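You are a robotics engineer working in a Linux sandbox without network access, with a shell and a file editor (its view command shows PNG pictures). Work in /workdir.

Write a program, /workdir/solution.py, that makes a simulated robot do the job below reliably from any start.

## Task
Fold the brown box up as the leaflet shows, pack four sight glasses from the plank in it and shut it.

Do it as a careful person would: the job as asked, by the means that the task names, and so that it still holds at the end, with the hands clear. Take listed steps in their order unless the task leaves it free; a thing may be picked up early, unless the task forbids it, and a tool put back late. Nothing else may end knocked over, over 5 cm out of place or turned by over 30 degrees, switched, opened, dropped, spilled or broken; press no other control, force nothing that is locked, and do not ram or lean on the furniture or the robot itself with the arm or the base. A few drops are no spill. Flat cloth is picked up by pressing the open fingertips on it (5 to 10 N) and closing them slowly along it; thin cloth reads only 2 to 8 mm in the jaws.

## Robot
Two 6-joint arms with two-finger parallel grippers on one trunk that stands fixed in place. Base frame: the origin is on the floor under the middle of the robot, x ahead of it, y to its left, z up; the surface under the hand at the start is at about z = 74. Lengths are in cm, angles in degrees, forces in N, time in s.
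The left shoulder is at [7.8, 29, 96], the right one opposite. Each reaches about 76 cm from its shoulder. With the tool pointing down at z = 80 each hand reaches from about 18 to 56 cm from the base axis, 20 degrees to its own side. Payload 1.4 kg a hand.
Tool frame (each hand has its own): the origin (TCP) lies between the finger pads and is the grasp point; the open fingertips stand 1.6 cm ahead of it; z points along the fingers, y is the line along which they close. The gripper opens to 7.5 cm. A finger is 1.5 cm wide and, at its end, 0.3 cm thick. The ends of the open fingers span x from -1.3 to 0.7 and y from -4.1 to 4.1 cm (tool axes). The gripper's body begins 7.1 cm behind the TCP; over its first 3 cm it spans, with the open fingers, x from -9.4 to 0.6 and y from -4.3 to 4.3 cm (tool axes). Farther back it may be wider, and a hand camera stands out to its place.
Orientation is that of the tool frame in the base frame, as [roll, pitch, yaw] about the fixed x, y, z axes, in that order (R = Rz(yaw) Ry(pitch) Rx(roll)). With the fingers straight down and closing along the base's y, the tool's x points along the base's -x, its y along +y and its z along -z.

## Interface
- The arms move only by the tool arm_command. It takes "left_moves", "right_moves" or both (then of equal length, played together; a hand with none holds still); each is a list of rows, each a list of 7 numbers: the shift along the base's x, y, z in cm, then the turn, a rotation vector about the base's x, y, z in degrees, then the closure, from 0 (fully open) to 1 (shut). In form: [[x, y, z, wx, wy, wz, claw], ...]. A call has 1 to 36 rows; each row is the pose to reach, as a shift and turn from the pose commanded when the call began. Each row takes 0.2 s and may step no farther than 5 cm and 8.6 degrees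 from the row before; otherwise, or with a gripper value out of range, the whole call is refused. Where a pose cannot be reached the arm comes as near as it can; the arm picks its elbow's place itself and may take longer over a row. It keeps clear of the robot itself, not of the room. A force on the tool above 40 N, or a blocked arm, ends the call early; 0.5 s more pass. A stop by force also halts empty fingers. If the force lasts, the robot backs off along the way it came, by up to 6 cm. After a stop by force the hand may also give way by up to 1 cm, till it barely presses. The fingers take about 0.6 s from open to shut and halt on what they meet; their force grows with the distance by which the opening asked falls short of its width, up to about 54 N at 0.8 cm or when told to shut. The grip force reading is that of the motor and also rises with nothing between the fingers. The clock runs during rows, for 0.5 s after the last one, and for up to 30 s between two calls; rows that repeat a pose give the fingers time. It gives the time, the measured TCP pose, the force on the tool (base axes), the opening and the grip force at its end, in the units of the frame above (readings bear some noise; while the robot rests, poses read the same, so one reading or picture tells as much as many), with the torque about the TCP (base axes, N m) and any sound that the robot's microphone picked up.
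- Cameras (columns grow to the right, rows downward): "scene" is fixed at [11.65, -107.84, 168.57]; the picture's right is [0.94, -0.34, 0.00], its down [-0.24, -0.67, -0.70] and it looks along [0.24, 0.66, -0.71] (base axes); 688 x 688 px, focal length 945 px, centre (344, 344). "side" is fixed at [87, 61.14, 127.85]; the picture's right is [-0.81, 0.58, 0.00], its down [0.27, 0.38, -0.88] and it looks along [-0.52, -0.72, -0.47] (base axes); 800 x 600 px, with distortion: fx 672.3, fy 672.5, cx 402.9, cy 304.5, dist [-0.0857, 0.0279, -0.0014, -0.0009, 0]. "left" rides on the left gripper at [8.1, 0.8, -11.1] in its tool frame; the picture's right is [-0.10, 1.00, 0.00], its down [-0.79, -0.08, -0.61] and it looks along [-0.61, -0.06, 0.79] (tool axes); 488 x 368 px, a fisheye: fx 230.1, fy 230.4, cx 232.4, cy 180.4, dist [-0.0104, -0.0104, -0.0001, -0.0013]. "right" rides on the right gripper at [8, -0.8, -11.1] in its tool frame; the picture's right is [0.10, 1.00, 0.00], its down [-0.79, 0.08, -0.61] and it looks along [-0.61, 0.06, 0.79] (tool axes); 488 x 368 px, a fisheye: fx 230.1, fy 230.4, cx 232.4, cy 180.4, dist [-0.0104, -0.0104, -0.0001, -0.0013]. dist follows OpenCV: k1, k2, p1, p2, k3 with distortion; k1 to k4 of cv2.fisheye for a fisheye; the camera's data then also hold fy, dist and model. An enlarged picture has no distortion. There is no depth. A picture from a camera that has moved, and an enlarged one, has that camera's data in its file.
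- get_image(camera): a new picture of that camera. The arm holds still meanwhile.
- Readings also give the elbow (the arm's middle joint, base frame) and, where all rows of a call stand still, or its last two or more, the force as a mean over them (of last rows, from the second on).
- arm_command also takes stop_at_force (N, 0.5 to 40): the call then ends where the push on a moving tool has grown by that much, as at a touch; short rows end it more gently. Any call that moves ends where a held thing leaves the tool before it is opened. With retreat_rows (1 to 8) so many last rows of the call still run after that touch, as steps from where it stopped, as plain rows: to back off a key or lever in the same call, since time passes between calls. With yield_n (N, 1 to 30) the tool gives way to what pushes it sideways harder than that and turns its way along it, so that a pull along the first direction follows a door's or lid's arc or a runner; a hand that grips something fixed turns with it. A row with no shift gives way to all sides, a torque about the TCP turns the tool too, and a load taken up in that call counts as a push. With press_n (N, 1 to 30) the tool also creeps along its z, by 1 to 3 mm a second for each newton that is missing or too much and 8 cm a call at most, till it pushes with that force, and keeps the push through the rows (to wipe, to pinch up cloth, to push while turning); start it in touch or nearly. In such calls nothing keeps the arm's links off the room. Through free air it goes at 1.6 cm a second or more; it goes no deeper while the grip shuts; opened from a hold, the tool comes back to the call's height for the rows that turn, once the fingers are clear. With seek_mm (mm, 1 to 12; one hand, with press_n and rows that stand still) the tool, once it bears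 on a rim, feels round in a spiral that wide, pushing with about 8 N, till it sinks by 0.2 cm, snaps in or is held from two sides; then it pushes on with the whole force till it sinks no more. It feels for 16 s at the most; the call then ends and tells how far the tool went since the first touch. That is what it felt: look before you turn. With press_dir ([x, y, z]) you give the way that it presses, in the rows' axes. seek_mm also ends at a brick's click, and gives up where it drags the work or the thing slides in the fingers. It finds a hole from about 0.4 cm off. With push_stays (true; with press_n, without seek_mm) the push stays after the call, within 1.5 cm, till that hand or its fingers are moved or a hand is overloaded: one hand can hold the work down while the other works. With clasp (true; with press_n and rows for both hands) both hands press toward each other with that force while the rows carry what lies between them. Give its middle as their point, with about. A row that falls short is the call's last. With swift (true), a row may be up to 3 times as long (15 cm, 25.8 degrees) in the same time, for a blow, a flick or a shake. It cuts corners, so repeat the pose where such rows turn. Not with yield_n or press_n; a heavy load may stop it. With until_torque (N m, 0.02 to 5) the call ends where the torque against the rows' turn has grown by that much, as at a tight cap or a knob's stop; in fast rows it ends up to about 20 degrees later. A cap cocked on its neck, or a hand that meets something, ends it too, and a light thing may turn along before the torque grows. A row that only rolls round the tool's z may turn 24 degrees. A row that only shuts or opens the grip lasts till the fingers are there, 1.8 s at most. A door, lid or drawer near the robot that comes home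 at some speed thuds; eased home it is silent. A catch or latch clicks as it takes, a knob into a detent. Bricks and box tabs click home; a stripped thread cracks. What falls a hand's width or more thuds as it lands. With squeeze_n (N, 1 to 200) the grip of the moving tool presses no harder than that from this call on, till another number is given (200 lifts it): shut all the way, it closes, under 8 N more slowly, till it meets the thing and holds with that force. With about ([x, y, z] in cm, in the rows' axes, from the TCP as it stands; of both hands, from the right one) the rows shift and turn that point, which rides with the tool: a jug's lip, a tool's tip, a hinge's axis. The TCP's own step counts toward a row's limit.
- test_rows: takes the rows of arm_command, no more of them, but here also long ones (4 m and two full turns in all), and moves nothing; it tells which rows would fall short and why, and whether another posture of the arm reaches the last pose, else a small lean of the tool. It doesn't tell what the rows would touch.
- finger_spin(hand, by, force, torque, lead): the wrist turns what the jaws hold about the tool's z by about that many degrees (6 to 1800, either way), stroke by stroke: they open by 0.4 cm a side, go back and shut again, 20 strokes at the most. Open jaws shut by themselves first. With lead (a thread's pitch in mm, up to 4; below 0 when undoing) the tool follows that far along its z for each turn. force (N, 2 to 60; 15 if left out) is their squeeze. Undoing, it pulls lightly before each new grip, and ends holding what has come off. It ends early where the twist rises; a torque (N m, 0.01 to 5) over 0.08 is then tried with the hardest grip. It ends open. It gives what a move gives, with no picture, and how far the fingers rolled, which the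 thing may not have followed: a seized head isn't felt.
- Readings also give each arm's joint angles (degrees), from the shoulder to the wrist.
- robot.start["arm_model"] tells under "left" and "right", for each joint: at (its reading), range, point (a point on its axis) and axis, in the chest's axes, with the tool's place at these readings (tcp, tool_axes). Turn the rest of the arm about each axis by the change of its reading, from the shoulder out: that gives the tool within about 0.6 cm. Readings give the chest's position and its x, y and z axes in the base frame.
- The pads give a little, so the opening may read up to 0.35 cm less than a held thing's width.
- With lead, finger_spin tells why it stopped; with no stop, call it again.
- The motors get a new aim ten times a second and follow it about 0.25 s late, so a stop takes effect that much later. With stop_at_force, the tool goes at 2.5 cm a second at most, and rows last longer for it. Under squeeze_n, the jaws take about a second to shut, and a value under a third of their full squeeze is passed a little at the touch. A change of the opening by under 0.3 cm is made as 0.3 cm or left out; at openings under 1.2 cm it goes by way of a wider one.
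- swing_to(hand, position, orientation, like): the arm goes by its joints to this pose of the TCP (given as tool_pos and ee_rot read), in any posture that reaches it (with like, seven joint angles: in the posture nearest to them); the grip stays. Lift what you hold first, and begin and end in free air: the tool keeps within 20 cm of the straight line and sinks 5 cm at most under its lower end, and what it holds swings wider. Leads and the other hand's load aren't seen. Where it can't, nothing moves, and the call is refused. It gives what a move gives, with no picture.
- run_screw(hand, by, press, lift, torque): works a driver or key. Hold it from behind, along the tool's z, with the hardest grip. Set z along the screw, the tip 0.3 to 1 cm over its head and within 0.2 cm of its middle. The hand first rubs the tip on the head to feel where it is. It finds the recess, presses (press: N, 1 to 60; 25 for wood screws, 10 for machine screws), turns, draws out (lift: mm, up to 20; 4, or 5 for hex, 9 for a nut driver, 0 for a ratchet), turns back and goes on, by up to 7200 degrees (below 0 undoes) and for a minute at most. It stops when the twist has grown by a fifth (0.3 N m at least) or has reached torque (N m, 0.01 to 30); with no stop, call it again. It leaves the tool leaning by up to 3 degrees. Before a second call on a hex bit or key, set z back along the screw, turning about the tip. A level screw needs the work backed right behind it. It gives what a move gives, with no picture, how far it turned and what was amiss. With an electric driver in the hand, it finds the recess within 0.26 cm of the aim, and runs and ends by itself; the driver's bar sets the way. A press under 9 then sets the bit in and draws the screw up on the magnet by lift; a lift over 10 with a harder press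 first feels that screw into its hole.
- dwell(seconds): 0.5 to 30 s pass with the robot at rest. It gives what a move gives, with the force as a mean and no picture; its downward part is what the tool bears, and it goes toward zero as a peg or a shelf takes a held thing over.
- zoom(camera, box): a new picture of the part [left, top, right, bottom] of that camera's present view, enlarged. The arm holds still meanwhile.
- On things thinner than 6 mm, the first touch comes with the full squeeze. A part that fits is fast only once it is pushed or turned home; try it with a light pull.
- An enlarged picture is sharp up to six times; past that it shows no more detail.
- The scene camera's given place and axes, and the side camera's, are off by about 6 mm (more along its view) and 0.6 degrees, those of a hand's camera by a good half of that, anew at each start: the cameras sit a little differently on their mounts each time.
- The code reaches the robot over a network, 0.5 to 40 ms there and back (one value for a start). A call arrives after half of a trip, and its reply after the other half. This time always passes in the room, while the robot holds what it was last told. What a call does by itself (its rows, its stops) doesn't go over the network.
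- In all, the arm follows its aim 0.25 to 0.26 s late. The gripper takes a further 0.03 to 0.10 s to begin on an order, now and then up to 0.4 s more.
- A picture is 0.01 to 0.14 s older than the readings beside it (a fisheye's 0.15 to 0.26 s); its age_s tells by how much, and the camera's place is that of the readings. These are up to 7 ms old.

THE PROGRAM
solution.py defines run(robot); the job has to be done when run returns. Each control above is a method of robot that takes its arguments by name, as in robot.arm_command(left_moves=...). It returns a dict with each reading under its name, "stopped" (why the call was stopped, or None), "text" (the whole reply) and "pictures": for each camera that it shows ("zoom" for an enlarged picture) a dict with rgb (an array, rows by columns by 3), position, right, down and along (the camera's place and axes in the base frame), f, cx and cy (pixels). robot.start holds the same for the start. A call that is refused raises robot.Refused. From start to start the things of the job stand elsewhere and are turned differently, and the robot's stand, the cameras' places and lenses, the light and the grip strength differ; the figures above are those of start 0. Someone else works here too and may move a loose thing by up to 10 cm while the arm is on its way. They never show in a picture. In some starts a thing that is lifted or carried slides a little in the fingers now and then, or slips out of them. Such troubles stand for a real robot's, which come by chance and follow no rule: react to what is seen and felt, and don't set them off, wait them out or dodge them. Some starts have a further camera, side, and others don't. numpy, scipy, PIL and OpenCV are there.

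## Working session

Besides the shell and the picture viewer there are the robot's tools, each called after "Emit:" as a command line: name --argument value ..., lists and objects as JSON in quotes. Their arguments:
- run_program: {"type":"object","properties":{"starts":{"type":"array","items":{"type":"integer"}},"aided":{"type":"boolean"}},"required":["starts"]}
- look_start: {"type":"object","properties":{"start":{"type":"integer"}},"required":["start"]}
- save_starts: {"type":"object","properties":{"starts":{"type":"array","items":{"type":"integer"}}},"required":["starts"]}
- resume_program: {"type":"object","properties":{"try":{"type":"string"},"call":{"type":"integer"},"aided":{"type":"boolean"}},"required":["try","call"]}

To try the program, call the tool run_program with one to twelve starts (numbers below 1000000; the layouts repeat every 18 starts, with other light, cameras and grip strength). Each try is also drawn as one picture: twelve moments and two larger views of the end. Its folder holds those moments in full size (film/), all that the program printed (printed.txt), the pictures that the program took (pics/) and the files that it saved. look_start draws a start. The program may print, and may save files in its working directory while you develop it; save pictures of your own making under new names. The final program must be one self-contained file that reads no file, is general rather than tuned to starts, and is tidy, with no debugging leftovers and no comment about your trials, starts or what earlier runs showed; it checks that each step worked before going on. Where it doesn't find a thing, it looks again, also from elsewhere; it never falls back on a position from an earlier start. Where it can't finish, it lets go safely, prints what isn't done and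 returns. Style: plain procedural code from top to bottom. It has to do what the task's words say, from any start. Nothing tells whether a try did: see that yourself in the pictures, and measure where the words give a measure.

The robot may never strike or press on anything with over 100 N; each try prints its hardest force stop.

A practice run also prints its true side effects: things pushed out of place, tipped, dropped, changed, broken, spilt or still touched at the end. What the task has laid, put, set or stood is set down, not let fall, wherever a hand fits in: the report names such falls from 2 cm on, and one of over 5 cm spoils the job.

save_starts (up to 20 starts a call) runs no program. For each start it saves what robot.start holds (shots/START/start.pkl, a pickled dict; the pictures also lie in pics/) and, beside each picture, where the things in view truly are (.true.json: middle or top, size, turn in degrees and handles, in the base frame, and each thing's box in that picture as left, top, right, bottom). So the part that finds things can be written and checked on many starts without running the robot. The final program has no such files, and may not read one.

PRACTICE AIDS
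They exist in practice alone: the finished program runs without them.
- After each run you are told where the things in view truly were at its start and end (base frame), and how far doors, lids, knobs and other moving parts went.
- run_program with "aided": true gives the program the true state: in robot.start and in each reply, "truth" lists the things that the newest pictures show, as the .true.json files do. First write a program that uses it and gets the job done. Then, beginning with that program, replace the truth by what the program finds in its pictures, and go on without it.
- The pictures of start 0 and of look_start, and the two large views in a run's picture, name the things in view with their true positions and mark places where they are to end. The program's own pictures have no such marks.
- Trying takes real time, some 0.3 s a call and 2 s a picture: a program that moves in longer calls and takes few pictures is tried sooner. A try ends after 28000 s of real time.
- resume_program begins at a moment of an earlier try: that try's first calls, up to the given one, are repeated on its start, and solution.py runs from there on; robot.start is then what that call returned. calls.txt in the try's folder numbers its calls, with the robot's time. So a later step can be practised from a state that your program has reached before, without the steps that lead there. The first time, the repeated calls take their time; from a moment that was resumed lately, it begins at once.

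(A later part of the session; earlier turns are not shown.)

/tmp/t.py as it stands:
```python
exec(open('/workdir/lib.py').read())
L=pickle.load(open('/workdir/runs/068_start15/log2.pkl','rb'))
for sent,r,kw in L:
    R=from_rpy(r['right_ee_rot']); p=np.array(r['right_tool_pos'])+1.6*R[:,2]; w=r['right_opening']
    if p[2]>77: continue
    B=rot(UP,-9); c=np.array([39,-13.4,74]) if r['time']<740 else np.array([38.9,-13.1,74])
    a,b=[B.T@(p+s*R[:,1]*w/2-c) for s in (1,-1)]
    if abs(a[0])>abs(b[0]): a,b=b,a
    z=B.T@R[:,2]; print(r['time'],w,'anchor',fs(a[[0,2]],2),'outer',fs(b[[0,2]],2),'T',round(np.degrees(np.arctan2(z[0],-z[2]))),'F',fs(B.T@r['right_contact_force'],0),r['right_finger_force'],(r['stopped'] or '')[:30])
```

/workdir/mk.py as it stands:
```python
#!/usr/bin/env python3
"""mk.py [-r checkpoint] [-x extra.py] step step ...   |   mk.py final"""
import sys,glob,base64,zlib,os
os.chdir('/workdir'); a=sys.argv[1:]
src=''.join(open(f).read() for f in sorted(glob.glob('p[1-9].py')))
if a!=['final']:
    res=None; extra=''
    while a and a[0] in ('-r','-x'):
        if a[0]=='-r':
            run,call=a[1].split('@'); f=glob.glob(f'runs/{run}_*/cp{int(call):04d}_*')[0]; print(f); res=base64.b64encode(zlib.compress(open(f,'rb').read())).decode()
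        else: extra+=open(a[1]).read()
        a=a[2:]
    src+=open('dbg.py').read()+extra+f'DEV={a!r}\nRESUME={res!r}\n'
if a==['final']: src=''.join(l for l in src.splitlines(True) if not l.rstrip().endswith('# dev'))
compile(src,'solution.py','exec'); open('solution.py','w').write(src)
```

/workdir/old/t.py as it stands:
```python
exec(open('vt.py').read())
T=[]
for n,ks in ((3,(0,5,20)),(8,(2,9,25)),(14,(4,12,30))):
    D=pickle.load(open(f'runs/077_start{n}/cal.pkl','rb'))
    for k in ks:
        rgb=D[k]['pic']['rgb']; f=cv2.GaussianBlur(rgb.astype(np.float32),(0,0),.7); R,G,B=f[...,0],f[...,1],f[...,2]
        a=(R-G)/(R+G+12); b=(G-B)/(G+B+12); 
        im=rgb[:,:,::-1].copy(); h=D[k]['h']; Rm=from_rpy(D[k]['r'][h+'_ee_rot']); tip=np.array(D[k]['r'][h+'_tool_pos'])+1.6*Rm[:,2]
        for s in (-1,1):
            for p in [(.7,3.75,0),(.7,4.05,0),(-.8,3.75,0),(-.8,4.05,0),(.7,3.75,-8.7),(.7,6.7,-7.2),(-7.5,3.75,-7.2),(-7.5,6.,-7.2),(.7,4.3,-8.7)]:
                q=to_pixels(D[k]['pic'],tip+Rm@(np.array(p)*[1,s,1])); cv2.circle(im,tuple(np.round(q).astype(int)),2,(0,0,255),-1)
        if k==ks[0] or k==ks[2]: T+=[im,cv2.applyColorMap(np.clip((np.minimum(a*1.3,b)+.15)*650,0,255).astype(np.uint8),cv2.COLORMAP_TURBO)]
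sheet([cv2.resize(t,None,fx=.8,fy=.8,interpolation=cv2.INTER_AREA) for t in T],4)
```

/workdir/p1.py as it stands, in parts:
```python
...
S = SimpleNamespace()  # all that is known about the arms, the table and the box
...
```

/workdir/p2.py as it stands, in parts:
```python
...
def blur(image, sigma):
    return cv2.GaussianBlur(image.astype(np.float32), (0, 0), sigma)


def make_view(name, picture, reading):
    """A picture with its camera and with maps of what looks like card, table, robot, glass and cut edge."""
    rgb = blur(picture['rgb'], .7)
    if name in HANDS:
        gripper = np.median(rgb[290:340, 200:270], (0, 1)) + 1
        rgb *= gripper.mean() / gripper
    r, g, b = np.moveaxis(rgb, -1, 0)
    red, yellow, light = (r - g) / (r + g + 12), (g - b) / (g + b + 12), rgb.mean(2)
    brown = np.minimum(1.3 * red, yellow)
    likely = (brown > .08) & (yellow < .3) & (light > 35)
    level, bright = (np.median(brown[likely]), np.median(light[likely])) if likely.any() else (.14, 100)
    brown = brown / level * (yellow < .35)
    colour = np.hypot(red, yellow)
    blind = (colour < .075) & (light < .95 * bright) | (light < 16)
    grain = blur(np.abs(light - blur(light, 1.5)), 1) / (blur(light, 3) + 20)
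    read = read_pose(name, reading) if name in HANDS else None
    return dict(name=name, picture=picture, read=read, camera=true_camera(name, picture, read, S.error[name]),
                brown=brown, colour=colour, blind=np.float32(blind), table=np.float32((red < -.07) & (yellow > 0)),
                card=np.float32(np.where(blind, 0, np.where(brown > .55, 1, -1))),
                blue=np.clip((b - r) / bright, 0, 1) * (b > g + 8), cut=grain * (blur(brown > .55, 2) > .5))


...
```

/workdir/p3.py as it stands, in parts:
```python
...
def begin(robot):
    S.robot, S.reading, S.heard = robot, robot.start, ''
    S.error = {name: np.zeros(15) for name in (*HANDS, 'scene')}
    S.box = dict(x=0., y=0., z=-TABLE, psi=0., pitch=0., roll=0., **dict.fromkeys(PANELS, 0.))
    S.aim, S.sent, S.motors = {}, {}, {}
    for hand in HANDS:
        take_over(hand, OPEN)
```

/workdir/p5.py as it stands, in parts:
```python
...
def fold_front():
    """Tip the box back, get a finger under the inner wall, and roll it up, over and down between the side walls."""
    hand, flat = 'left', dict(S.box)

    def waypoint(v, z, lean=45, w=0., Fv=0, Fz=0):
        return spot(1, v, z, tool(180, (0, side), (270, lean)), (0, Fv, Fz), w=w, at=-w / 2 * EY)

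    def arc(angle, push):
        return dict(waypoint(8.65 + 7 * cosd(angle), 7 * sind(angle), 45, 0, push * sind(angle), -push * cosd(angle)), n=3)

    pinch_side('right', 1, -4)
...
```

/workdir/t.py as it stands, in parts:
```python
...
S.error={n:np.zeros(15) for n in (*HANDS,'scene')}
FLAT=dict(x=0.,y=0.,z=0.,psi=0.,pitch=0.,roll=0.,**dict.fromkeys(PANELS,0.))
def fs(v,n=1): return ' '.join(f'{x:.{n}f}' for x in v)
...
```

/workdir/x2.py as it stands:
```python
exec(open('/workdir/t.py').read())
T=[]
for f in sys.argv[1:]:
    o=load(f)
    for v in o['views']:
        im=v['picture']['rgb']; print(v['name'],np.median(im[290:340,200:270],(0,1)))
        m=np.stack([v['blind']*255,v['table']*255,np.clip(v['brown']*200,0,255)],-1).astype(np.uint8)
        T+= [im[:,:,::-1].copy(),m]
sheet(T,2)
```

```bash
cd /workdir && python3 - <<'E'
s=open('p2.py').read()
a=s.index("    rgb = blur(picture['rgb'], .7)"); b=s.index("    grain = ")
s=s[:a]+"""    rgb = blur(picture['rgb'], .7)
    r, g, b = np.moveaxis(rgb, -1, 0)
    green = (g > 1.1 * r) & (g > 1.04 * b) & (g > 25)
    if green.sum() > 2000:
        S.gain[name] = TABLE_COLOUR / np.median(rgb[green], 0)
    r, g, b = np.moveaxis(rgb * S.gain.get(name, 1), -1, 0)
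    red, yellow, light = (r - g) / (r + g + 12), (g - b) / (g + b + 12), (r + g + b) / 3
    brown = np.minimum(red / .08, yellow / .11) * (yellow < .35)
    colour = np.hypot(red, yellow)
    blind = (colour < .075) & (light < 100) | (light < 16)
"""+s[b:]
s=s.replace("blue=np.clip((b - r) / bright, 0, 1)","blue=np.clip((b - r) / 100, 0, 1)")
s=s.replace("def make_view(","TABLE_COLOUR = np.array([64, 85, 69])  # in white light\n\n\ndef make_view(")
open('p2.py','w').write(s)
s=open('p3.py').read()
s=s.replace("S.aim, S.sent, S.motors = {}, {}, {}","S.aim, S.sent, S.motors, S.gain = {}, {}, {}, {}")
open('p3.py','w').write(s)
s=open('t.py').read()
s=s.replace("FLAT=dict","S.gain={}\nFLAT=dict");open('t.py','w').write(s)
E
python3 x2.py runs/081_start9/look0050.pkl runs/081_start15/look0536.pkl; ls runs/081_start15 | grep look | tr '\n' ' '
```

```text
left [72. 61. 53.]
right [46. 42. 38.]
look0002.pkl look0006.pkl look0009.pkl look0012.pkl look0015.pkl look0018.pkl look0021.pkl look0026.pkl look0029.pkl look0032.pkl look0035.pkl look0038.pkl look0041.pkl look0043.pkl look0051.pkl look0071.pkl look0076.pkl look0109.pkl look0116.pkl look0134.pkl look0141.pkl look0166.pkl look0173.pkl look0198.pkl look0204.pkl look0225.pkl look0230.pkl look0258.pkl look0264.pkl look0293.pkl look0299.pkl look0318.pkl look0325.pkl look0357.pkl look0364.pkl look0372.pkl look0386.pkl look0393.pkl look0424.pkl look0431.pkl look0454.pkl look0460.pkl look0484.pkl look0491.pkl look0531.pkl look0537.pkl Traceback (most recent call last):
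  File "/workdir/x2.py", line 4, in <module>
    o=load(f)
  File "<string>", line 21, in load
FileNotFoundError: [Errno 2] No such file or directory: 'runs/081_start15/look0536.pkl'
```

```bash
cd /workdir && sed -i 's/sheet(T,2)/sheet(T,4)/' x2.py && python3 x2.py runs/081_start9/look0050.pkl runs/081_start15/look0537.pkl runs/081_start15/look0002.pkl runs/081_start9/look0002.pkl; cat runs/081_start15/printed.txt | cut -c1-170 | head -32
```

```text
left [72. 61. 53.]
right [46. 42. 38.]
left [50. 50. 49.]
right [42. 40. 36.]
scene [65. 84. 65.]
scene [56. 69. 52.]
-- calibrate() done #43 t73 cpu 9
== see approach:954 #51 t89 box 43.7 -16.9 6 (e -0.41 -0.14 -0.4)
== see drag_blank:1039 #71 t105 box 42.0 -17.6 7 (e -0.43 -0.06 -0.6)
== see approach:954 #76 t109 box 42.0 -17.6 7 (e -0.44 -0.20 -0.7)
prise level -0.4 w 7.42 g 13.2 7.34/24 6.88/22 5.62/22
== see raise_wall:1149 #109 t138 box 44.4 -16.9 10 (e -0.67 -0.07 -0.5) N 14(22) Nbe 9(0)
== see approach:954 #116 t145 box 44.4 -16.9 10 (e -0.43 -0.03 -0.4) N 14(22) Nbe 9(0)
== see drag_blank:1039 #134 t161 box 39.9 -17.7 12 (e -0.30 -0.08 0.2) N 14(22) Nbe 10(0)
== see approach:954 #141 t165 box 39.9 -17.7 12 (e -0.33 -0.14 0.0) Nbe 10(0)
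bend 19 gap 2.5 w 6.02 5.86/23 5.14/13 4.43/18 == held #162 t183 box 40.6 -17.6 11 (e -1.03 -0.24 1.0) N 61
== see raise_wall:1149 #166 t186 box 40.6 -17.6 11 (e -0.53 -0.12 0.1) N 27(32) Nbe 10(0)
== see approach:954 #173 t190 box 40.6 -17.6 11 (e -0.49 -0.18 -0.0) Nbe 10(0)
   STOP 194 stopped in row 2 (right hand): the arm was blocked (hand on  raise_side_walls:1155 raise_wall:1144 bend_wall:1123
== see raise_wall:1149 #198 t215 box 41.1 -17.5 12 (e -0.49 -0.07 -0.7) N 37(40) Nbe 10(0)
== see approach:954 #204 t220 box 41.1 -17.5 12 (e -0.37 -0.06 -0.6) Nbe 10(0)
== see drag_blank:1039 #225 t238 box 38.9 -17.6 13 (e -0.34 -0.06 -0.4) Nbe 10(0)
== see approach:954 #230 t241 box 38.9 -17.6 13 (e -0.52 -0.09 -0.7) N 37(44) Nbe 10(0)
   STOP 254 stopped in row 2 (right hand): the force on the tool passed  raise_side_walls:1155 raise_wall:1144 bend_wall:1117
== see raise_wall:1149 #258 t268 box 40.1 -17.5 12 (e -0.48 -0.03 -0.8) N 59(63) Nbe 9(0)
== see approach:954 #264 t271 box 40.1 -17.5 12 (e -0.45 -0.09 -0.8) Nbe 9(0)
bend 62 gap 4.5 w 5.09 3.78/21 2.62/17 1.72/21 2.09/22 == held #289 t303 box 41.3 -17.2 11 (e -1.65 -0.39 0.2) N 124 Nbe 1
== see raise_wall:1149 #293 t306 box 41.3 -17.2 11 (e -0.56 -0.07 -0.3) N 69(73) Nbe 7(0)
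== see approach:954 #299 t310 box 41.3 -17.2 11 (e -0.42 -0.04 -0.2) Nbe 7(0)
== see drag_blank:1039 #318 t326 box 38.6 -17.7 12 (e -0.37 -0.03 0.2) Nbe 7(0)
== see approach:954 #325 t330 box 38.6 -17.7 12 (e -0.50 -0.04 0.0) Nbe 7(0)
bend 72 gap 4.5 w 5.08 3.7/22 2.74/22 2.12/20 2.09/21 == held #353 t364 box 38.9 -17.5 12 (e -0.80 -0.24 0.0) N 144 Nfe -23 Nbe -23
== see raise_wall:1149 #357 t367 box 38.9 -17.5 12 (e -0.59 -0.17 0.0) N 86(89) Nfe -8(0) Nbe -3(0)
== see approach:954 #364 t371 box 38.9 -17.5 12 (e -0.51 -0.13 0.1) Nfe -8(0)
== see approach:954 #372 t378 box 38.9 -17.5 12 (e -0.42 -0.24 0.2) Nfe -8(0)
  pinch r -8.10 -2.13 1.53 |e 0.2 -0.1 0.1 |r -0 -0 -0 |F -1 0 -0 | 0.22 52.8
== see shift_box:1051 #386 t392 box 40.3 -17.8 -3 (e -0.44 -0.09 -0.4) Nfe -8(0)
== see approach:954 #393 t398 box 40.3 -17.8 -3 (e -0.29 -0.34 -0.4)
```

View /workdir/view/a.png

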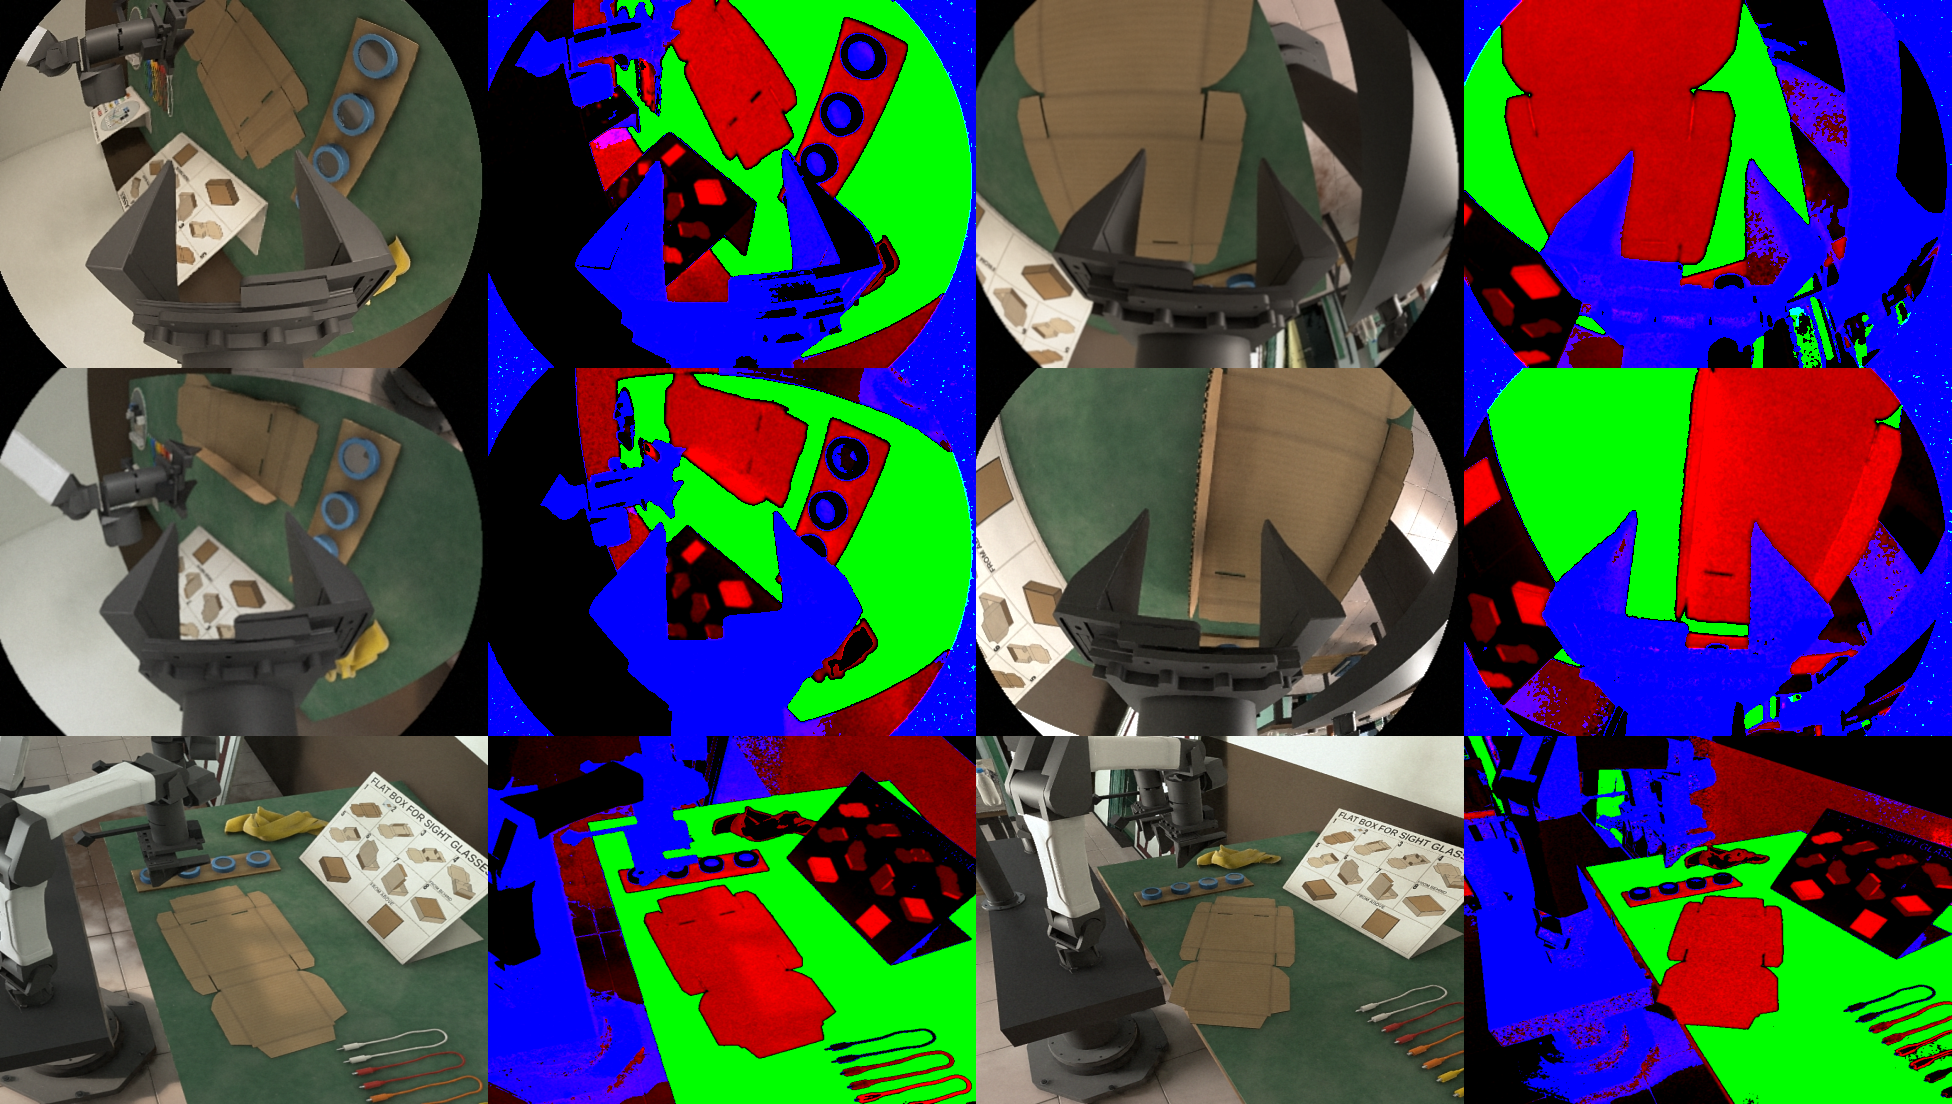

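```bash
cd /workdir && sed -i "s/    hand, flat = 'left', dict(S.box)/    hand = 'left'/" p5.py && sed -i "s#runs/{run}_\*/cp#runs/{run}*/cp#" mk.py && ./mk.py -r 081_start15@537 "turn_ears_in()" "fold_front()" "click_tabs()"
```

```text
runs/081_start15/cp0537_raise_side_walls.pkl
```

Emit:
resume_program --try "081_start15" --call 537 --aided true

```text
start 15: the program ran to its end; ended at 735 s after 148 calls; force stops 2, the hardest at 46 N; side effects: none; picture: runs/082_start15/film.png
truly, at the start (base frame, cm): brown box middle [43.7, -16.9, 74.1], turned -174.0 degrees; sight glass middle [48.5, 8.7, 75.8], turned 80.0 degrees; brown box inside top [43.7, -17.1, 74.3], turned -174.0 degrees; sight glass middle [32.5, 8.7, 75.8], turned 0.0 degrees; sight glass middle [56.5, 8.7, 75.8], turned 120.0 degrees; sight glass middle [40.5, 8.7, 75.8], turned 40.0 degrees; plank middle [44.5, 8.7, 74.4], turned -90.0 degrees; brown box right side middle [33.4, -18.0, 74.1], turned to 0.0 degrees (shut 90.0, open 0.0); brown box right front ear middle [32.3, -7.0, 74.1], turned to -0.0 degrees (shut 90.0, open 0.0); brown box inner wall middle [42.1, -1.3, 74.1], turned to 0.0 degrees (shut 90.0, open 0.0); brown box wall top middle [42.3, -3.7, 74.1], turned to -0.0 degrees (shut 90.0, open 0.0); brown box front wall middle [42.6, -6.2, 74.1], turned to -0.0 degrees (shut 90.0, open 0.0); brown box right back ear middle [34.5, -28.7, 74.1], turned to 0.0 degrees (shut 90.0, open 0.0); brown box back wall middle [44.8, -27.7, 74.1], turned to -0.0 degrees (shut 90.0, open 0.0); brown box left front ear middle [52.8, -4.9, 74.1], turned to -0.0 degrees (shut 90.0, open 0.0); duster middle [64.8, 21.9, 76.0], its own corners [[53.0, 22.4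, 74.1], [65.1, 27.8, 74.1], [76.0, 13.9, 76.5], [72.8, 23.3, 75.8]], 21% lying open
truly, at the end (base frame, cm): brown box middle [37.6, -17.5, 74.2], turned 171.0 degrees; sight glass middle [48.5, 8.7, 75.8], turned 80.0 degrees; brown box inside top [37.6, -17.6, 74.3], turned 171.0 degrees; sight glass middle [32.5, 8.7, 75.8], turned 0.0 degrees; sight glass middle [56.5, 8.7, 75.8], turned 120.0 degrees; sight glass middle [40.5, 8.7, 75.8], turned 40.0 degrees; brown box right front ear middle [32.5, -7.0, 77.0], turned to 62.2 degrees (shut 90.0, open 0.0); brown box inner wall middle [39.4, -5.7, 79.3], turned to 43.4 degrees (shut 90.0, open 0.0); brown box wall top middle [39.5, -5.3, 77.0], turned to 25.2 degrees (shut 90.0, open 0.0); brown box front wall middle [39.2, -7.2, 75.4], turned to 35.9 degrees (shut 90.0, open 0.0); brown box left front ear middle [44.7, -9.7, 76.7], turned to 79.8 degrees (shut 90.0, open 0.0); brown box right side middle [28.8, -16.1, 76.2], turned to 69.0 degrees (shut 90.0, open 0.0); brown box left side middle [46.0, -18.8, 76.3], turned to 81.5 degrees (shut 90.0, open 0.0); plank middle [44.5, 8.7, 74.4], turned -90.0 degrees; brown box right back ear middle [29.7, -25.0, 77.0], turned to 81.3 degrees (shut 90.0, open 0.0); brown box right lid wing middle [25.0, -37.2, 74.2], turned to 0.3 degrees (shut 90.0, open 0.0)
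truly, parts that move: brown box right side turns from 90 (shut) to 0 (open) degrees: 0 at the start, 0 to 144 on the way, 69 at the end; brown box right front ear turns from 90 (shut) to 0 (open) degrees: -0 at the start, -22.6 to 158.8 on the way, 62.2 at the end; brown box inner wall turns from 90 (shut) to 0 (open) degrees: 0 at the start, 0 to 111.7 on the way, 43.4 at the end; brown box wall top turns from 90 (shut) to 0 (open) degrees: -0 at the start, -0 to 49.7 on the way, 25.2 at the end; brown box front wall turns from 90 (shut) to 0 (open) degrees: -0 at the start, -0.1 to 92.1 on the way, 35.9 at the end; brown box right back ear turns from 90 (shut) to 0 (open) degrees: 0 at the start, -22.7 to 160.2 on the way, 81.3 at the end; brown box back wall turns from 90 (shut) to 0 (open) degrees: -0 at the start, -2.2 to 13.7 on the way, 0 at the end; brown box left front ear turns from 90 (shut) to 0 (open) degrees: -0 at the start, -7.5 to 162 on the way, 79.8 at the end
17.3 -2 (e -0.48 0.03 0.0) F 85 Nfe 159
== see turn_ears_in:1197 #594 t630 box 37.2 -17.3 -2 (e -0.40 -0.17 0.2) F 82(81) N 79(88) Nfe 81(83)
-- turn_ears_in() done #594 t630 cpu 5
== see approach:955 #601 t634 box 37.2 -17.3 -2 (e -0.34 -0.08 0.4) N 79(88)
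  pinch r 8.52 -4.08 1.39 |e 0.0 -0.1 -0.0 |r -0 -0 -0 |F -0 -1 0 | 0.22 52.4
== under #615 t651 box 37.3 -18.3 -1 tilt 16 F 85 bk 14
== 90 #618 t656 box 36.9 -16.9 1 (e -0.04 -0.48 -2.6) Ffe 95 Nfe 92 fr 91 top 11 in 8 bk -0
   l 1.05 8.36 7.44 |e 0.0 -0.3 0.4 |r -1 -1 -0 |F -1 6 3 | 0.0 36.5
== over #620 t658 box 37.0 -17.1 1 (e -0.14 -0.28 -2.6) Ffe 115 Nfe 100 top 44 in 15
   l 0.95 5.29 7.01 |e -0.1 -0.3 0.4 |r -1 -0 1 |F -0 4 4 | 3.89 0.1
== (5.2, 5.4) #623 t662 box 37.0 -18.6 0 (e -0.14 1.22 -1.6) top 47
   l 1.10 4.08 6.60 |e 0.1 -1.1 1.2 |r -4 -1 0 |F -4 4 12 | 3.6 0.4
== (5.2, 4.5) #625 t663 box 37.3 -19.3 0 (e -0.44 1.92 -1.6)
   l 1.40 3.50 6.17 |e 0.4 -1.7 1.7 |r -5 -1 0 |F -3 4 15 | 3.32 1.4
== (5.6, 3.3) #627 t664 box 37.6 -19.6 0 (e -0.74 2.22 -1.6) in 20
   l 1.97 3.43 5.82 |e 1.0 -2.2 2.5 |r -6 -3 1 |F -7 4 20 | 3.31 0.6
== (5.9, 1.7) #629 t665 box 38.4 -20.2 0 (e -1.54 2.82 -1.6) N 81 Ffe 108 in 38
   l 2.79 3.22 4.84 |e 1.8 -2.7 3.1 |r -7 -6 1 |F -6 3 24 | 3.04 0.6
== (6.4, 1.3) #631 t666 box 38.4 -20.2 0 (e -1.54 2.82 -1.6) Ffe 104 in 52
   l 2.93 3.91 4.31 |e 1.9 -2.5 3.0 |r -6 -6 1 |F -8 4 26 | 2.23 4.4
== shut #633 t668 box 38.4 -20.3 -1 (e -1.54 2.92 -0.6) Ffe 93 Nfe 92 top 32 in 105
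   l 3.15 5.60 4.40 |e 2.2 -2.5 3.1 |r -6 -7 2 |F -6 2 24 | 0.82 47.6
== see fold_front:1239 #642 t680 box 38.1 -19.9 0 (e -0.33 -0.17 -0.6) F 82(88) N 85(88) Ffe 82(90) Nfe 83(90) fr 53(90) top 26(75) in 58(105)
-- fold_front() done #642 t680 cpu 4
== see approach:955 #648 t694 box 38.1 -19.9 0 (e -0.43 0.15 -0.3) F 82(88) Ffe 82(90) Nfe 83(90) fr 53(90) top 26(75) in 58(105)
  pinch r -8.36 -2.10 1.30 |e -0.1 -0.1 -0.1 |r -0 -0 -0 |F -1 0 -0 | 0.22 53.4
== see shift_box:1052 #662 t708 box 38.3 -14.2 -6 (e -0.37 0.19 0.4) F 82(88) Ffe 82(90) Nfe 83(90) fr 52(90) top 26(75) in 58(105)
== see approach:955 #670 t719 box 38.3 -14.2 -6 (e -0.27 -0.27 -0.2) F 82(88) Ffe 82(90) Nfe 83(90) fr 52(90) top 26(75) in 58(105)
  pinch l -4.27 8.38 1.73 |e 0.0 0.0 0.1 |r 0 0 -0 |F -1 2 1 | 2.69 4.8
TROUBLE the box is not to be seen as it should be ['click_tabs:1247', 'pinch_front:983', 'pinch:965', 'approach:955', 'see:1604', 'see:658']
== end #685 t733 box 37.6 -17.5 -9 (e 0.43 3.03 2.8) N 69 Nfe 62 fr 36 in 43
```

```bash
cd /workdir && grep -n "def front" -A48 old/f*.py | cut -d- -f3- | cut -c1-220 | head -120; grep -l "over" runs/05[2-9]*/printed.txt runs/06[0-3]*/printed.txt; head -22 runs/082_start15/printed.txt | cut -c1-150
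```

```text
old/f2.py:26:def front():
    h='left'; side=20; u=1.
    def way(v,z,lean,w,Fv=0,Fz=0): return W(P(u,v,z),tilted(Tl(180,0,side),270,lean),w,V(0,Fv,Fz),np.array([0,-w/2,0]))
    def arc(a,r=7,k=2): return way(8.65+r*cosd(a),.15+r*sind(a),45,0,k*sind(a),-k*cosd(a))
    a=dict(S.aim['right']); piv=P(0,-8.68,0)
    def pitch(b): Q=rot(V(1,0,0),b); return W(piv+Q@(a['p']-piv),Q@a['R'])
    mv(h,[way(16,12,45,0),way(21,9,45,0)]); mv('right',[pitch(15)],turn=3); mv(h,[way(20.3,2.6,45,0)]); trim(h); peek('pitched')
    mv(h,[way(15.2,2.4,45,0)],step=1); peek('under')
    move(left=[{**arc(x),'n':3} for x in (30,42,54)],right=[{**pitch(x),'n':3} for x in (10,5,0)]); peek('54'); show('',h)
    mv(h,[arc(x,k=3) for x in (66,78,90)],step=.8); peek('90'); show('',h)
    for v,z,lean,w,fv,fz in ((7.2,7.2,38,4.5,3,-2),(5.8,6.2,30,4.5,3,-4),(5.2,4.8,25,4.3,0,5),(5.4,3.2,14,3.8,-3,4),(6.0,1.6,4,3.0,-3,2),(6.8,1.2,0,2.1,0,0)):
        mv(h,[way(v,z,lean,w,fv,abs(fz))],step=.6,turn=4); peek(f'{v} {z}'); show('',h)
    mv(h,[W(P(u,8.35,1.2),w=0,at=Z3,F=Z3,n=5),W(n=3)]); peek('shut'); show('',h); print(S.r['text'][-300:])
    let_go(h); look(h); state('front')
== see approach:955 #543 t542 box 37.5 -17.5 -3 (e -0.60 -0.15 -0.3) Nfe -8(0)
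  pinch l -8.47 6.14 1.22 |e -0.2 0.1 -0.2 |r 0 0 0 |F 1 -1 0 | 0.22 52.8
  ear r 6.51 5.28 1.37 |e 1.1 -0.1 0.1 |r -1 -2 -0 |F 2 2 -2 | 3.6 0.1
== bent #554 t563 box 36.4 -18.1 -4 tilt 1 F 71 Ffe 162
  ear r 6.74 -5.34 1.63 |e 1.3 0.0 0.3 |r 0 -4 1 |F -3 -2 1 | 3.6 0.1
== bent #561 t579 box 36.8 -17.4 -2 (e 0.10 -0.25 -1.3) F 76 Ffe 82 Fbe 159
  ear r -6.33 -4.57 1.83 |e -0.9 0.8 0.5 |r 2 1 1 |F 3 -3 0 | 3.59 0.0
== bent #566 t589 box 37.2 -17.2 -2 (e -0.30 -0.45 -1.3) Fbe 80 Nbe 160
== see approach:955 #576 t602 box 37.2 -17.3 -2 (e -0.38 0.03 0.0) F 74(81) Nbe 82(83)
  pinch r 8.38 -3.94 1.31 |e -0.1 0.1 -0.1 |r 0 0 0 |F 2 0 0 | 0.22 51.6
  ear l -6.15 4.67 1.70 |e -0.7 -0.7 0.4 |r -1 1 -2 |F -2 3 1 | 3.58 0.0
== bent #587 t620 box 37.3 -17.3 -2 (e -0.48 0.03 0.0) F 85 Nfe 159
== see turn_ears_in:1197 #594 t630 box 37.2 -17.3 -2 (e -0.40 -0.17 0.2) F 82(81) N 79(88) Nfe 81(83)
-- turn_ears_in() done #594 t630 cpu 5
== see approach:955 #601 t634 box 37.2 -17.3 -2 (e -0.34 -0.08 0.4) N 79(88)
  pinch r 8.52 -4.08 1.39 |e 0.0 -0.1 -0.0 |r -0 -0 -0 |F -0 -1 0 | 0.22 52.4
== under #615 t651 box 37.3 -18.3 -1 tilt 16 F 85 bk 14
== 90 #618 t656 box 36.9 -16.9 1 (e -0.04 -0.48 -2.6) Ffe 95 Nfe 92 fr 91 top 11 in 8 bk -0
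   l 1.05 8.36 7.44 |e 0.0 -0.3 0.4 |r -1 -1 -0 |F -1 6 3 | 0.0 36.5
== over #620 t658 box 37.0 -17.1 1 (e -0.14 -0.28 -2.6) Ffe 115 Nfe 100 top 44 in 15
   l 0.95 5.29 7.01 |e -0.1 -0.3 0.4 |r -1 -0 1 |F -0 4 4 | 3.89 0.1
== (5.2, 5.4) #623 t662 box 37.0 -18.6 0 (e -0.14 1.22 -1.6) top 47
```

```bash
cd /workdir && grep -l "front" runs/05[2-9]*/printed.txt runs/06[0-3]*/printed.txt; for r in 052 053 054; do echo $r; grep -A30 "pitched\|^== 90" runs/${r}_*/printed.txt | cut -c1-200 | head -34; done; tail -22 runs/054_*/solution.py | cut -c1-250
```

```text
runs/052_start15/printed.txt
runs/053_start15/printed.txt
runs/054_start15/printed.txt
runs/059_start15/printed.txt
052
== pitched box 37.7 -17.8 0 NfE79 NS75 FbE81 bW11 FS85 NbE86 FfE80 tilt 14
== under box 37.7 -17.8 0 NfE79 NS75 FbE81 bW11 FS85 NbE86 FfE80 tilt 14
== 54 box 37.2 -17.1 2 NfE79 NS75 fW43 FbE81 WT8 IW6 bW2 FS89 NbE86 FfE85 tilt 5
 l 0.93 12.74 5.74 |e -0.1 -0.0 -0.1 |r -0 -0 -0 |F -0 2 -4 | 0.0 40.6
== 90 box 37.4 -17.7 2 NfE89 NS75 fW87 FbE81 WT5 IW3 FS84 NbE86 FfE89
 l 0.93 8.40 7.80 |e -0.1 -0.2 0.7 |r -1 -1 -1 |F -1 4 1 | 0.0 40.4
== 7.2 7.2 box 37.4 -17.8 1 NfE93 NS75 fW91 FbE81 WT15 IW13 FS85 NbE86 FfE96
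 l 1.18 6.61 8.45 |e 0.2 -0.6 1.3 |r -3 -0 1 |F -2 4 4 | 4.54 0.1
== 5.8 6.2 box 37.4 -17.9 1 NfE100 NS77 fW91 FbE81 WT41 IW14 FS85 NbE86 FfE100
 l 1.24 5.20 7.24 |e 0.2 -0.6 1.0 |r -2 -0 1 |F -2 3 4 | 4.54 0.2
== 5.2 4.8 box 37.4 -17.9 1 NfE105 NS83 fW91 FbE81 WT65 IW14 FS85 NbE86 FfE98
 l 1.29 4.61 5.71 |e 0.3 -0.6 0.9 |r -3 -0 1 |F -0 1 6 | 4.28 1.3
== 5.4 3.2 box 37.4 -17.8 1 NfE89 NS86 fW86 FbE81 WT63 IW63 FS85 NbE86 FfE89
 l 1.38 5.40 3.73 |e 0.4 -0.0 0.5 |r -1 -0 1 |F -2 1 5 | 3.72 1.5
== 6.0 1.6 box 37.5 -17.6 1 NfE89 NS86 fW88 FbE81 WT59 IW87 FS86 NbE86 FfE89
 l 1.43 5.78 2.25 |e 0.4 -0.2 0.7 |r -1 -1 1 |F 1 -1 5 | 3.13 1.3
STOP 3 (left  he held thing left  == 6.8 1.2 box 37.6 -17.4 1 NfE90 NS87 fW89 FbE81 WT59 IW103 FS87 NbE86 FfE90 tilt 1
 l 1.44 6.45 1.97 |e 0.4 -0.3 0.8 |r -1 -2 1 |F 1 -2 4 | 2.06 2.8
STOP 1 (left  he held thing left  == shut box 37.6 -17.4 1 NfE90 NS88 fW91 FbE81 WT61 IW119 FS88 NbE86 FfE90 tilt 2
 l 1.47 7.99 1.68 |e 0.5 -0.4 0.5 |r -1 -2 2 |F 2 -3 1 | 0.86 20.1
0
right_joint angles: [7.0, 46.1, 0.0, 89.7, 46.9, 64.8, -86.2]
right_elbow: [26.89, -27.42, 114.31]
left joints allow a turn about the tool's z of: [170.0, -60.0]
chest position: [0.01, 0.01, 96.01]
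chest axes: [[1.0, 0.0, 0.0], [0.0, 1.0, 0.0], [0.0, 0.0, 1.0]]
stops so far: 2, the hardest at 46 N
== front box 37.6 -17.3 1 NfE82 NS83 fW52 FbE81 WT32 IW70 FS86 NbE86 FfE84
053
054
    h='left'; side=20; u=1.
    def way(v,z,lean,w,Fv=0,Fz=0): return W(P(u,v,z),tilted(Tl(180,0,side),270,lean),w,V(0,Fv,Fz),np.array([0,-w/2,0]))
    def arc(a,r=7,k=2): return way(8.65+r*cosd(a),.15+r*sind(a),45,0,k*sind(a),-k*cosd(a))
    a=dict(S.aim['right']); piv=P(0,-8.68,0)
    def pitch(b): Q=rot(V(1,0,0),b); return W(piv+Q@(a['p']-piv),Q@a['R'])
    mv(h,[way(16,12,45,0),way(21,9,45,0)]); mv('right',[pitch(15)],turn=3); mv(h,[way(20.3,2.6,45,0)]); trim(h); peek('pitched')
    mv(h,[way(15.2,2.4,45,0)],step=1); peek('under')
    move(left=[{**arc(x),'n':3} for x in (30,42,54)],right=[{**pitch(x),'n':3} for x in (10,5,0)]); peek('54'); show('',h)
    mv(h,[arc(x,k=3) for x in (66,78,90)],step=.8); peek('90'); show('',h)
    for v,z,lean,w,fv,fz in ((7.2,7.2,38,4.5,3,-2),(5.8,6.2,30,4.5,3,-4),(5.2,4.8,25,4.3,0,5),(5.4,3.2,14,3.8,-3,4),(6.0,1.6,4,3.0,-3,2),(6.8,1.2,0,2.1,0,0)):
        mv(h,[way(v,z,lean,w,fv,abs(fz))],step=.6,turn=4); peek(f'{v} {z}'); show('',h)
    mv(h,[W(P(u,8.35,1.2),w=0,at=Z3,F=Z3,n=5),W(n=3)]); peek('shut'); show('',h); print(S.r['text'][-300:])
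    let_go(h); look(h); state('front')
def run(robot):
    init(robot); upd(robot.get_image(camera='side')); box_truth(); S.pics['side']=0
    S.aim['left']['w']=0.; S.aim['right']['w']=0.; h='left'; side=20; u=1.
    def way(v,z,lean,w,Fv=0,Fz=0): return W(P(u,v,z),tilted(Tl(180,0,side),270,lean),w,V(0,Fv,Fz),np.array([0,-w/2,0]))
    for i,(v,z,lean,w,fv,fz) in enumerate(((7.5,7.0,38,4.2,3,2),(6.4,6.0,30,4.0,3,4),(5.9,4.9,25,3.6,0,5),(5.9,4.0,20,3.4,0,5),(5.9,3.2,14,3.3,-3,4),(6.0,1.6,4,3.0,-3,2),(6.8,1.0,0,2.1,0,0))):
        mv(h,[way(v,z,lean,w,fv,fz)],step=.6,turn=4); peek(f'{v} {z}'); show('',h)
        if i==1: mv('right',[W(w=3.,n=3)])
    mv(h,[W(P(u,8.35,1.0),w=0,at=Z3,F=Z3,n=5),W(n=3)]); peek('shut'); show('',h)
    let_go(h); look(h); state('front')
```

```bash
cd /workdir && cat mont.py; ls runs/082_start15/pics | tr '\n' ' '
```

```text
import sys,cv2,numpy as np
# usage: mont.py cols width files...
cols=int(sys.argv[1]); w=int(sys.argv[2]); fs=sys.argv[3:]
ims=[]
for f in fs:
    im=cv2.imread(f); s=w/im.shape[1]
    im=cv2.resize(im,None,fx=s,fy=s,interpolation=cv2.INTER_AREA if s<1 else cv2.INTER_CUBIC)[:, :w]
    im=(255*(im/255.)**0.75).astype(np.uint8)
    cv2.putText(im,f.split('/')[-1][:-4],(4,16),0,0.5,(0,255,255),1); ims.append(im)
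rows=[]
for i in range(0,len(ims),cols):
    r=ims[i:i+cols]; h=max(x.shape[0] for x in r)
    row=np.zeros((h,w*cols,3),np.uint8)
    for j,x in enumerate(r): row[:x.shape[0],j*w:j*w+x.shape[1]]=x
    rows.append(row)
cv2.imwrite('/workdir/view/a.png',np.vstack(rows))
582_right.json 582_right.png 588_left.json 588_left.png 589_right.json 589_right.png 600_side.json 600_side.png 608_side.json 608_side.png 613_side.json 613_side.png 623_left.json 623_left.png 624_right.json 624_right.png 635_side.json 635_side.png 641_left.json 641_left.png 642_right.json 642_right.png 649_left.json 649_left.png 650_right.json 650_right.png 664_side.json 664_side.png 667_side.json 667_side.png 669_side.json 669_side.png 672_side.json 672_side.png 674_side.json 674_side.png 676_side.json 676_side.png 678_side.json 678_side.png 680_side.json 680_side.png 683_side.json 683_side.png 689_left.json 689_left.png 690_right.json 690_right.png 692_scene.json 692_scene.png 697_left.json 697_left.png 698_right.json 698_right.png 711_left.json 711_left.png 712_right.json 712_right.png 720_left.json 720_left.png 721_right.json 721_right.png 732_left.json 732_left.png 733_right.json 733_right.png 735_scene.json 735_scene.png 736_side.json 736_side.png 
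```

```bash
cd /workdir && cat runs/054_start15/printed.txt | cut -c1-170 | head -24; python3 - <<'E'
import cv2,numpy as np
T=[]
for n in (664,667,669,672,674,676,678,680):
    im=cv2.imread(f'/workdir/runs/082_start15/pics/{n}_side.png'); im=im[200:380,290:530]; im=cv2.resize(im,None,fx=2,fy=2,interpolation=cv2.INTER_CUBIC); T.append((255*(im/255.)**.7).astype(np.uint8))
cv2.imwrite('/workdir/view/a.png',np.vstack([np.hstack(T[:4]),np.hstack(T[4:])]))
E
```

```text
== 7.5 7.0 t469 box 37.4 -17.8 1 IW13 WT19 FbE81 FS84 fW91 FfE100 NfE94 NbE86 NS75
 l 1.39 6.63 8.13 |e 0.4 -0.9 1.1 |r -3 -1 0 |F -0 3 4 | 4.24 0.4
== 6.4 6.0 t471 box 37.4 -17.8 1 IW14 WT44 FbE81 FS85 fW91 FfE103 NfE101 NbE86 NS78
 l 1.42 5.39 6.95 |e 0.4 -1.0 0.9 |r -3 -0 1 |F -1 4 4 | 3.94 0.2
== 5.9 4.9 t474 box 37.4 -17.9 1 IW13 WT64 FbE81 FS84 fW91 FfE102 NfE105 NbE86 NS83
 l 1.43 5.09 5.70 |e 0.4 -0.8 0.8 |r -3 -0 1 |F -1 3 8 | 3.7 2.8
== 5.9 4.0 t475 box 37.4 -17.9 1 IW30 WT65 FbE81 FS85 fW91 FfE99 NfE104 NbE86 NS85
 l 1.38 5.13 4.88 |e 0.4 -0.8 0.9 |r -3 0 1 |F -1 5 12 | 3.41 1.4
== 5.9 3.2 t476 box 37.4 -17.9 1 IW46 WT81 FbE81 FS88 fW88 FfE91 NfE91 NbE86 NS88
 l 1.45 5.60 3.50 |e 0.5 -0.3 0.3 |r -1 0 1 |F -0 1 4 | 3.41 1.2
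== 6.0 1.6 t477 box 37.3 -17.4 1 IW56 WT93 FbE80 FS89 fW88 FfE89 NfE89 NbE86 NS89
 l 1.37 5.85 1.85 |e 0.4 -0.2 0.3 |r -1 0 1 |F -0 1 4 | 2.86 1.0
== 6.8 1.0 t478 box 37.2 -17.8 1 IW65 WT93 FbE80 FS90 fW89 FfE90 NfE90 NbE86 NS90
 l 1.32 6.17 1.54 |e 0.3 -0.6 0.5 |r -2 -0 1 |F 1 3 5 | 2.18 11.9
== shut t481 box 37.2 -18.2 1 IW108 WT72 FbE80 FS88 fW90 FfE90 NfE90 NbE86 NS88
 l 1.42 7.53 1.47 |e 0.4 -0.8 0.5 |r -2 -1 1 |F 3 -4 8 | 0.88 28.3
== front t483 box 37.2 -18.1 1 IW108 WT70 FbE80 FS88 fW90 FfE90 NfE90 NbE86 NS88
```

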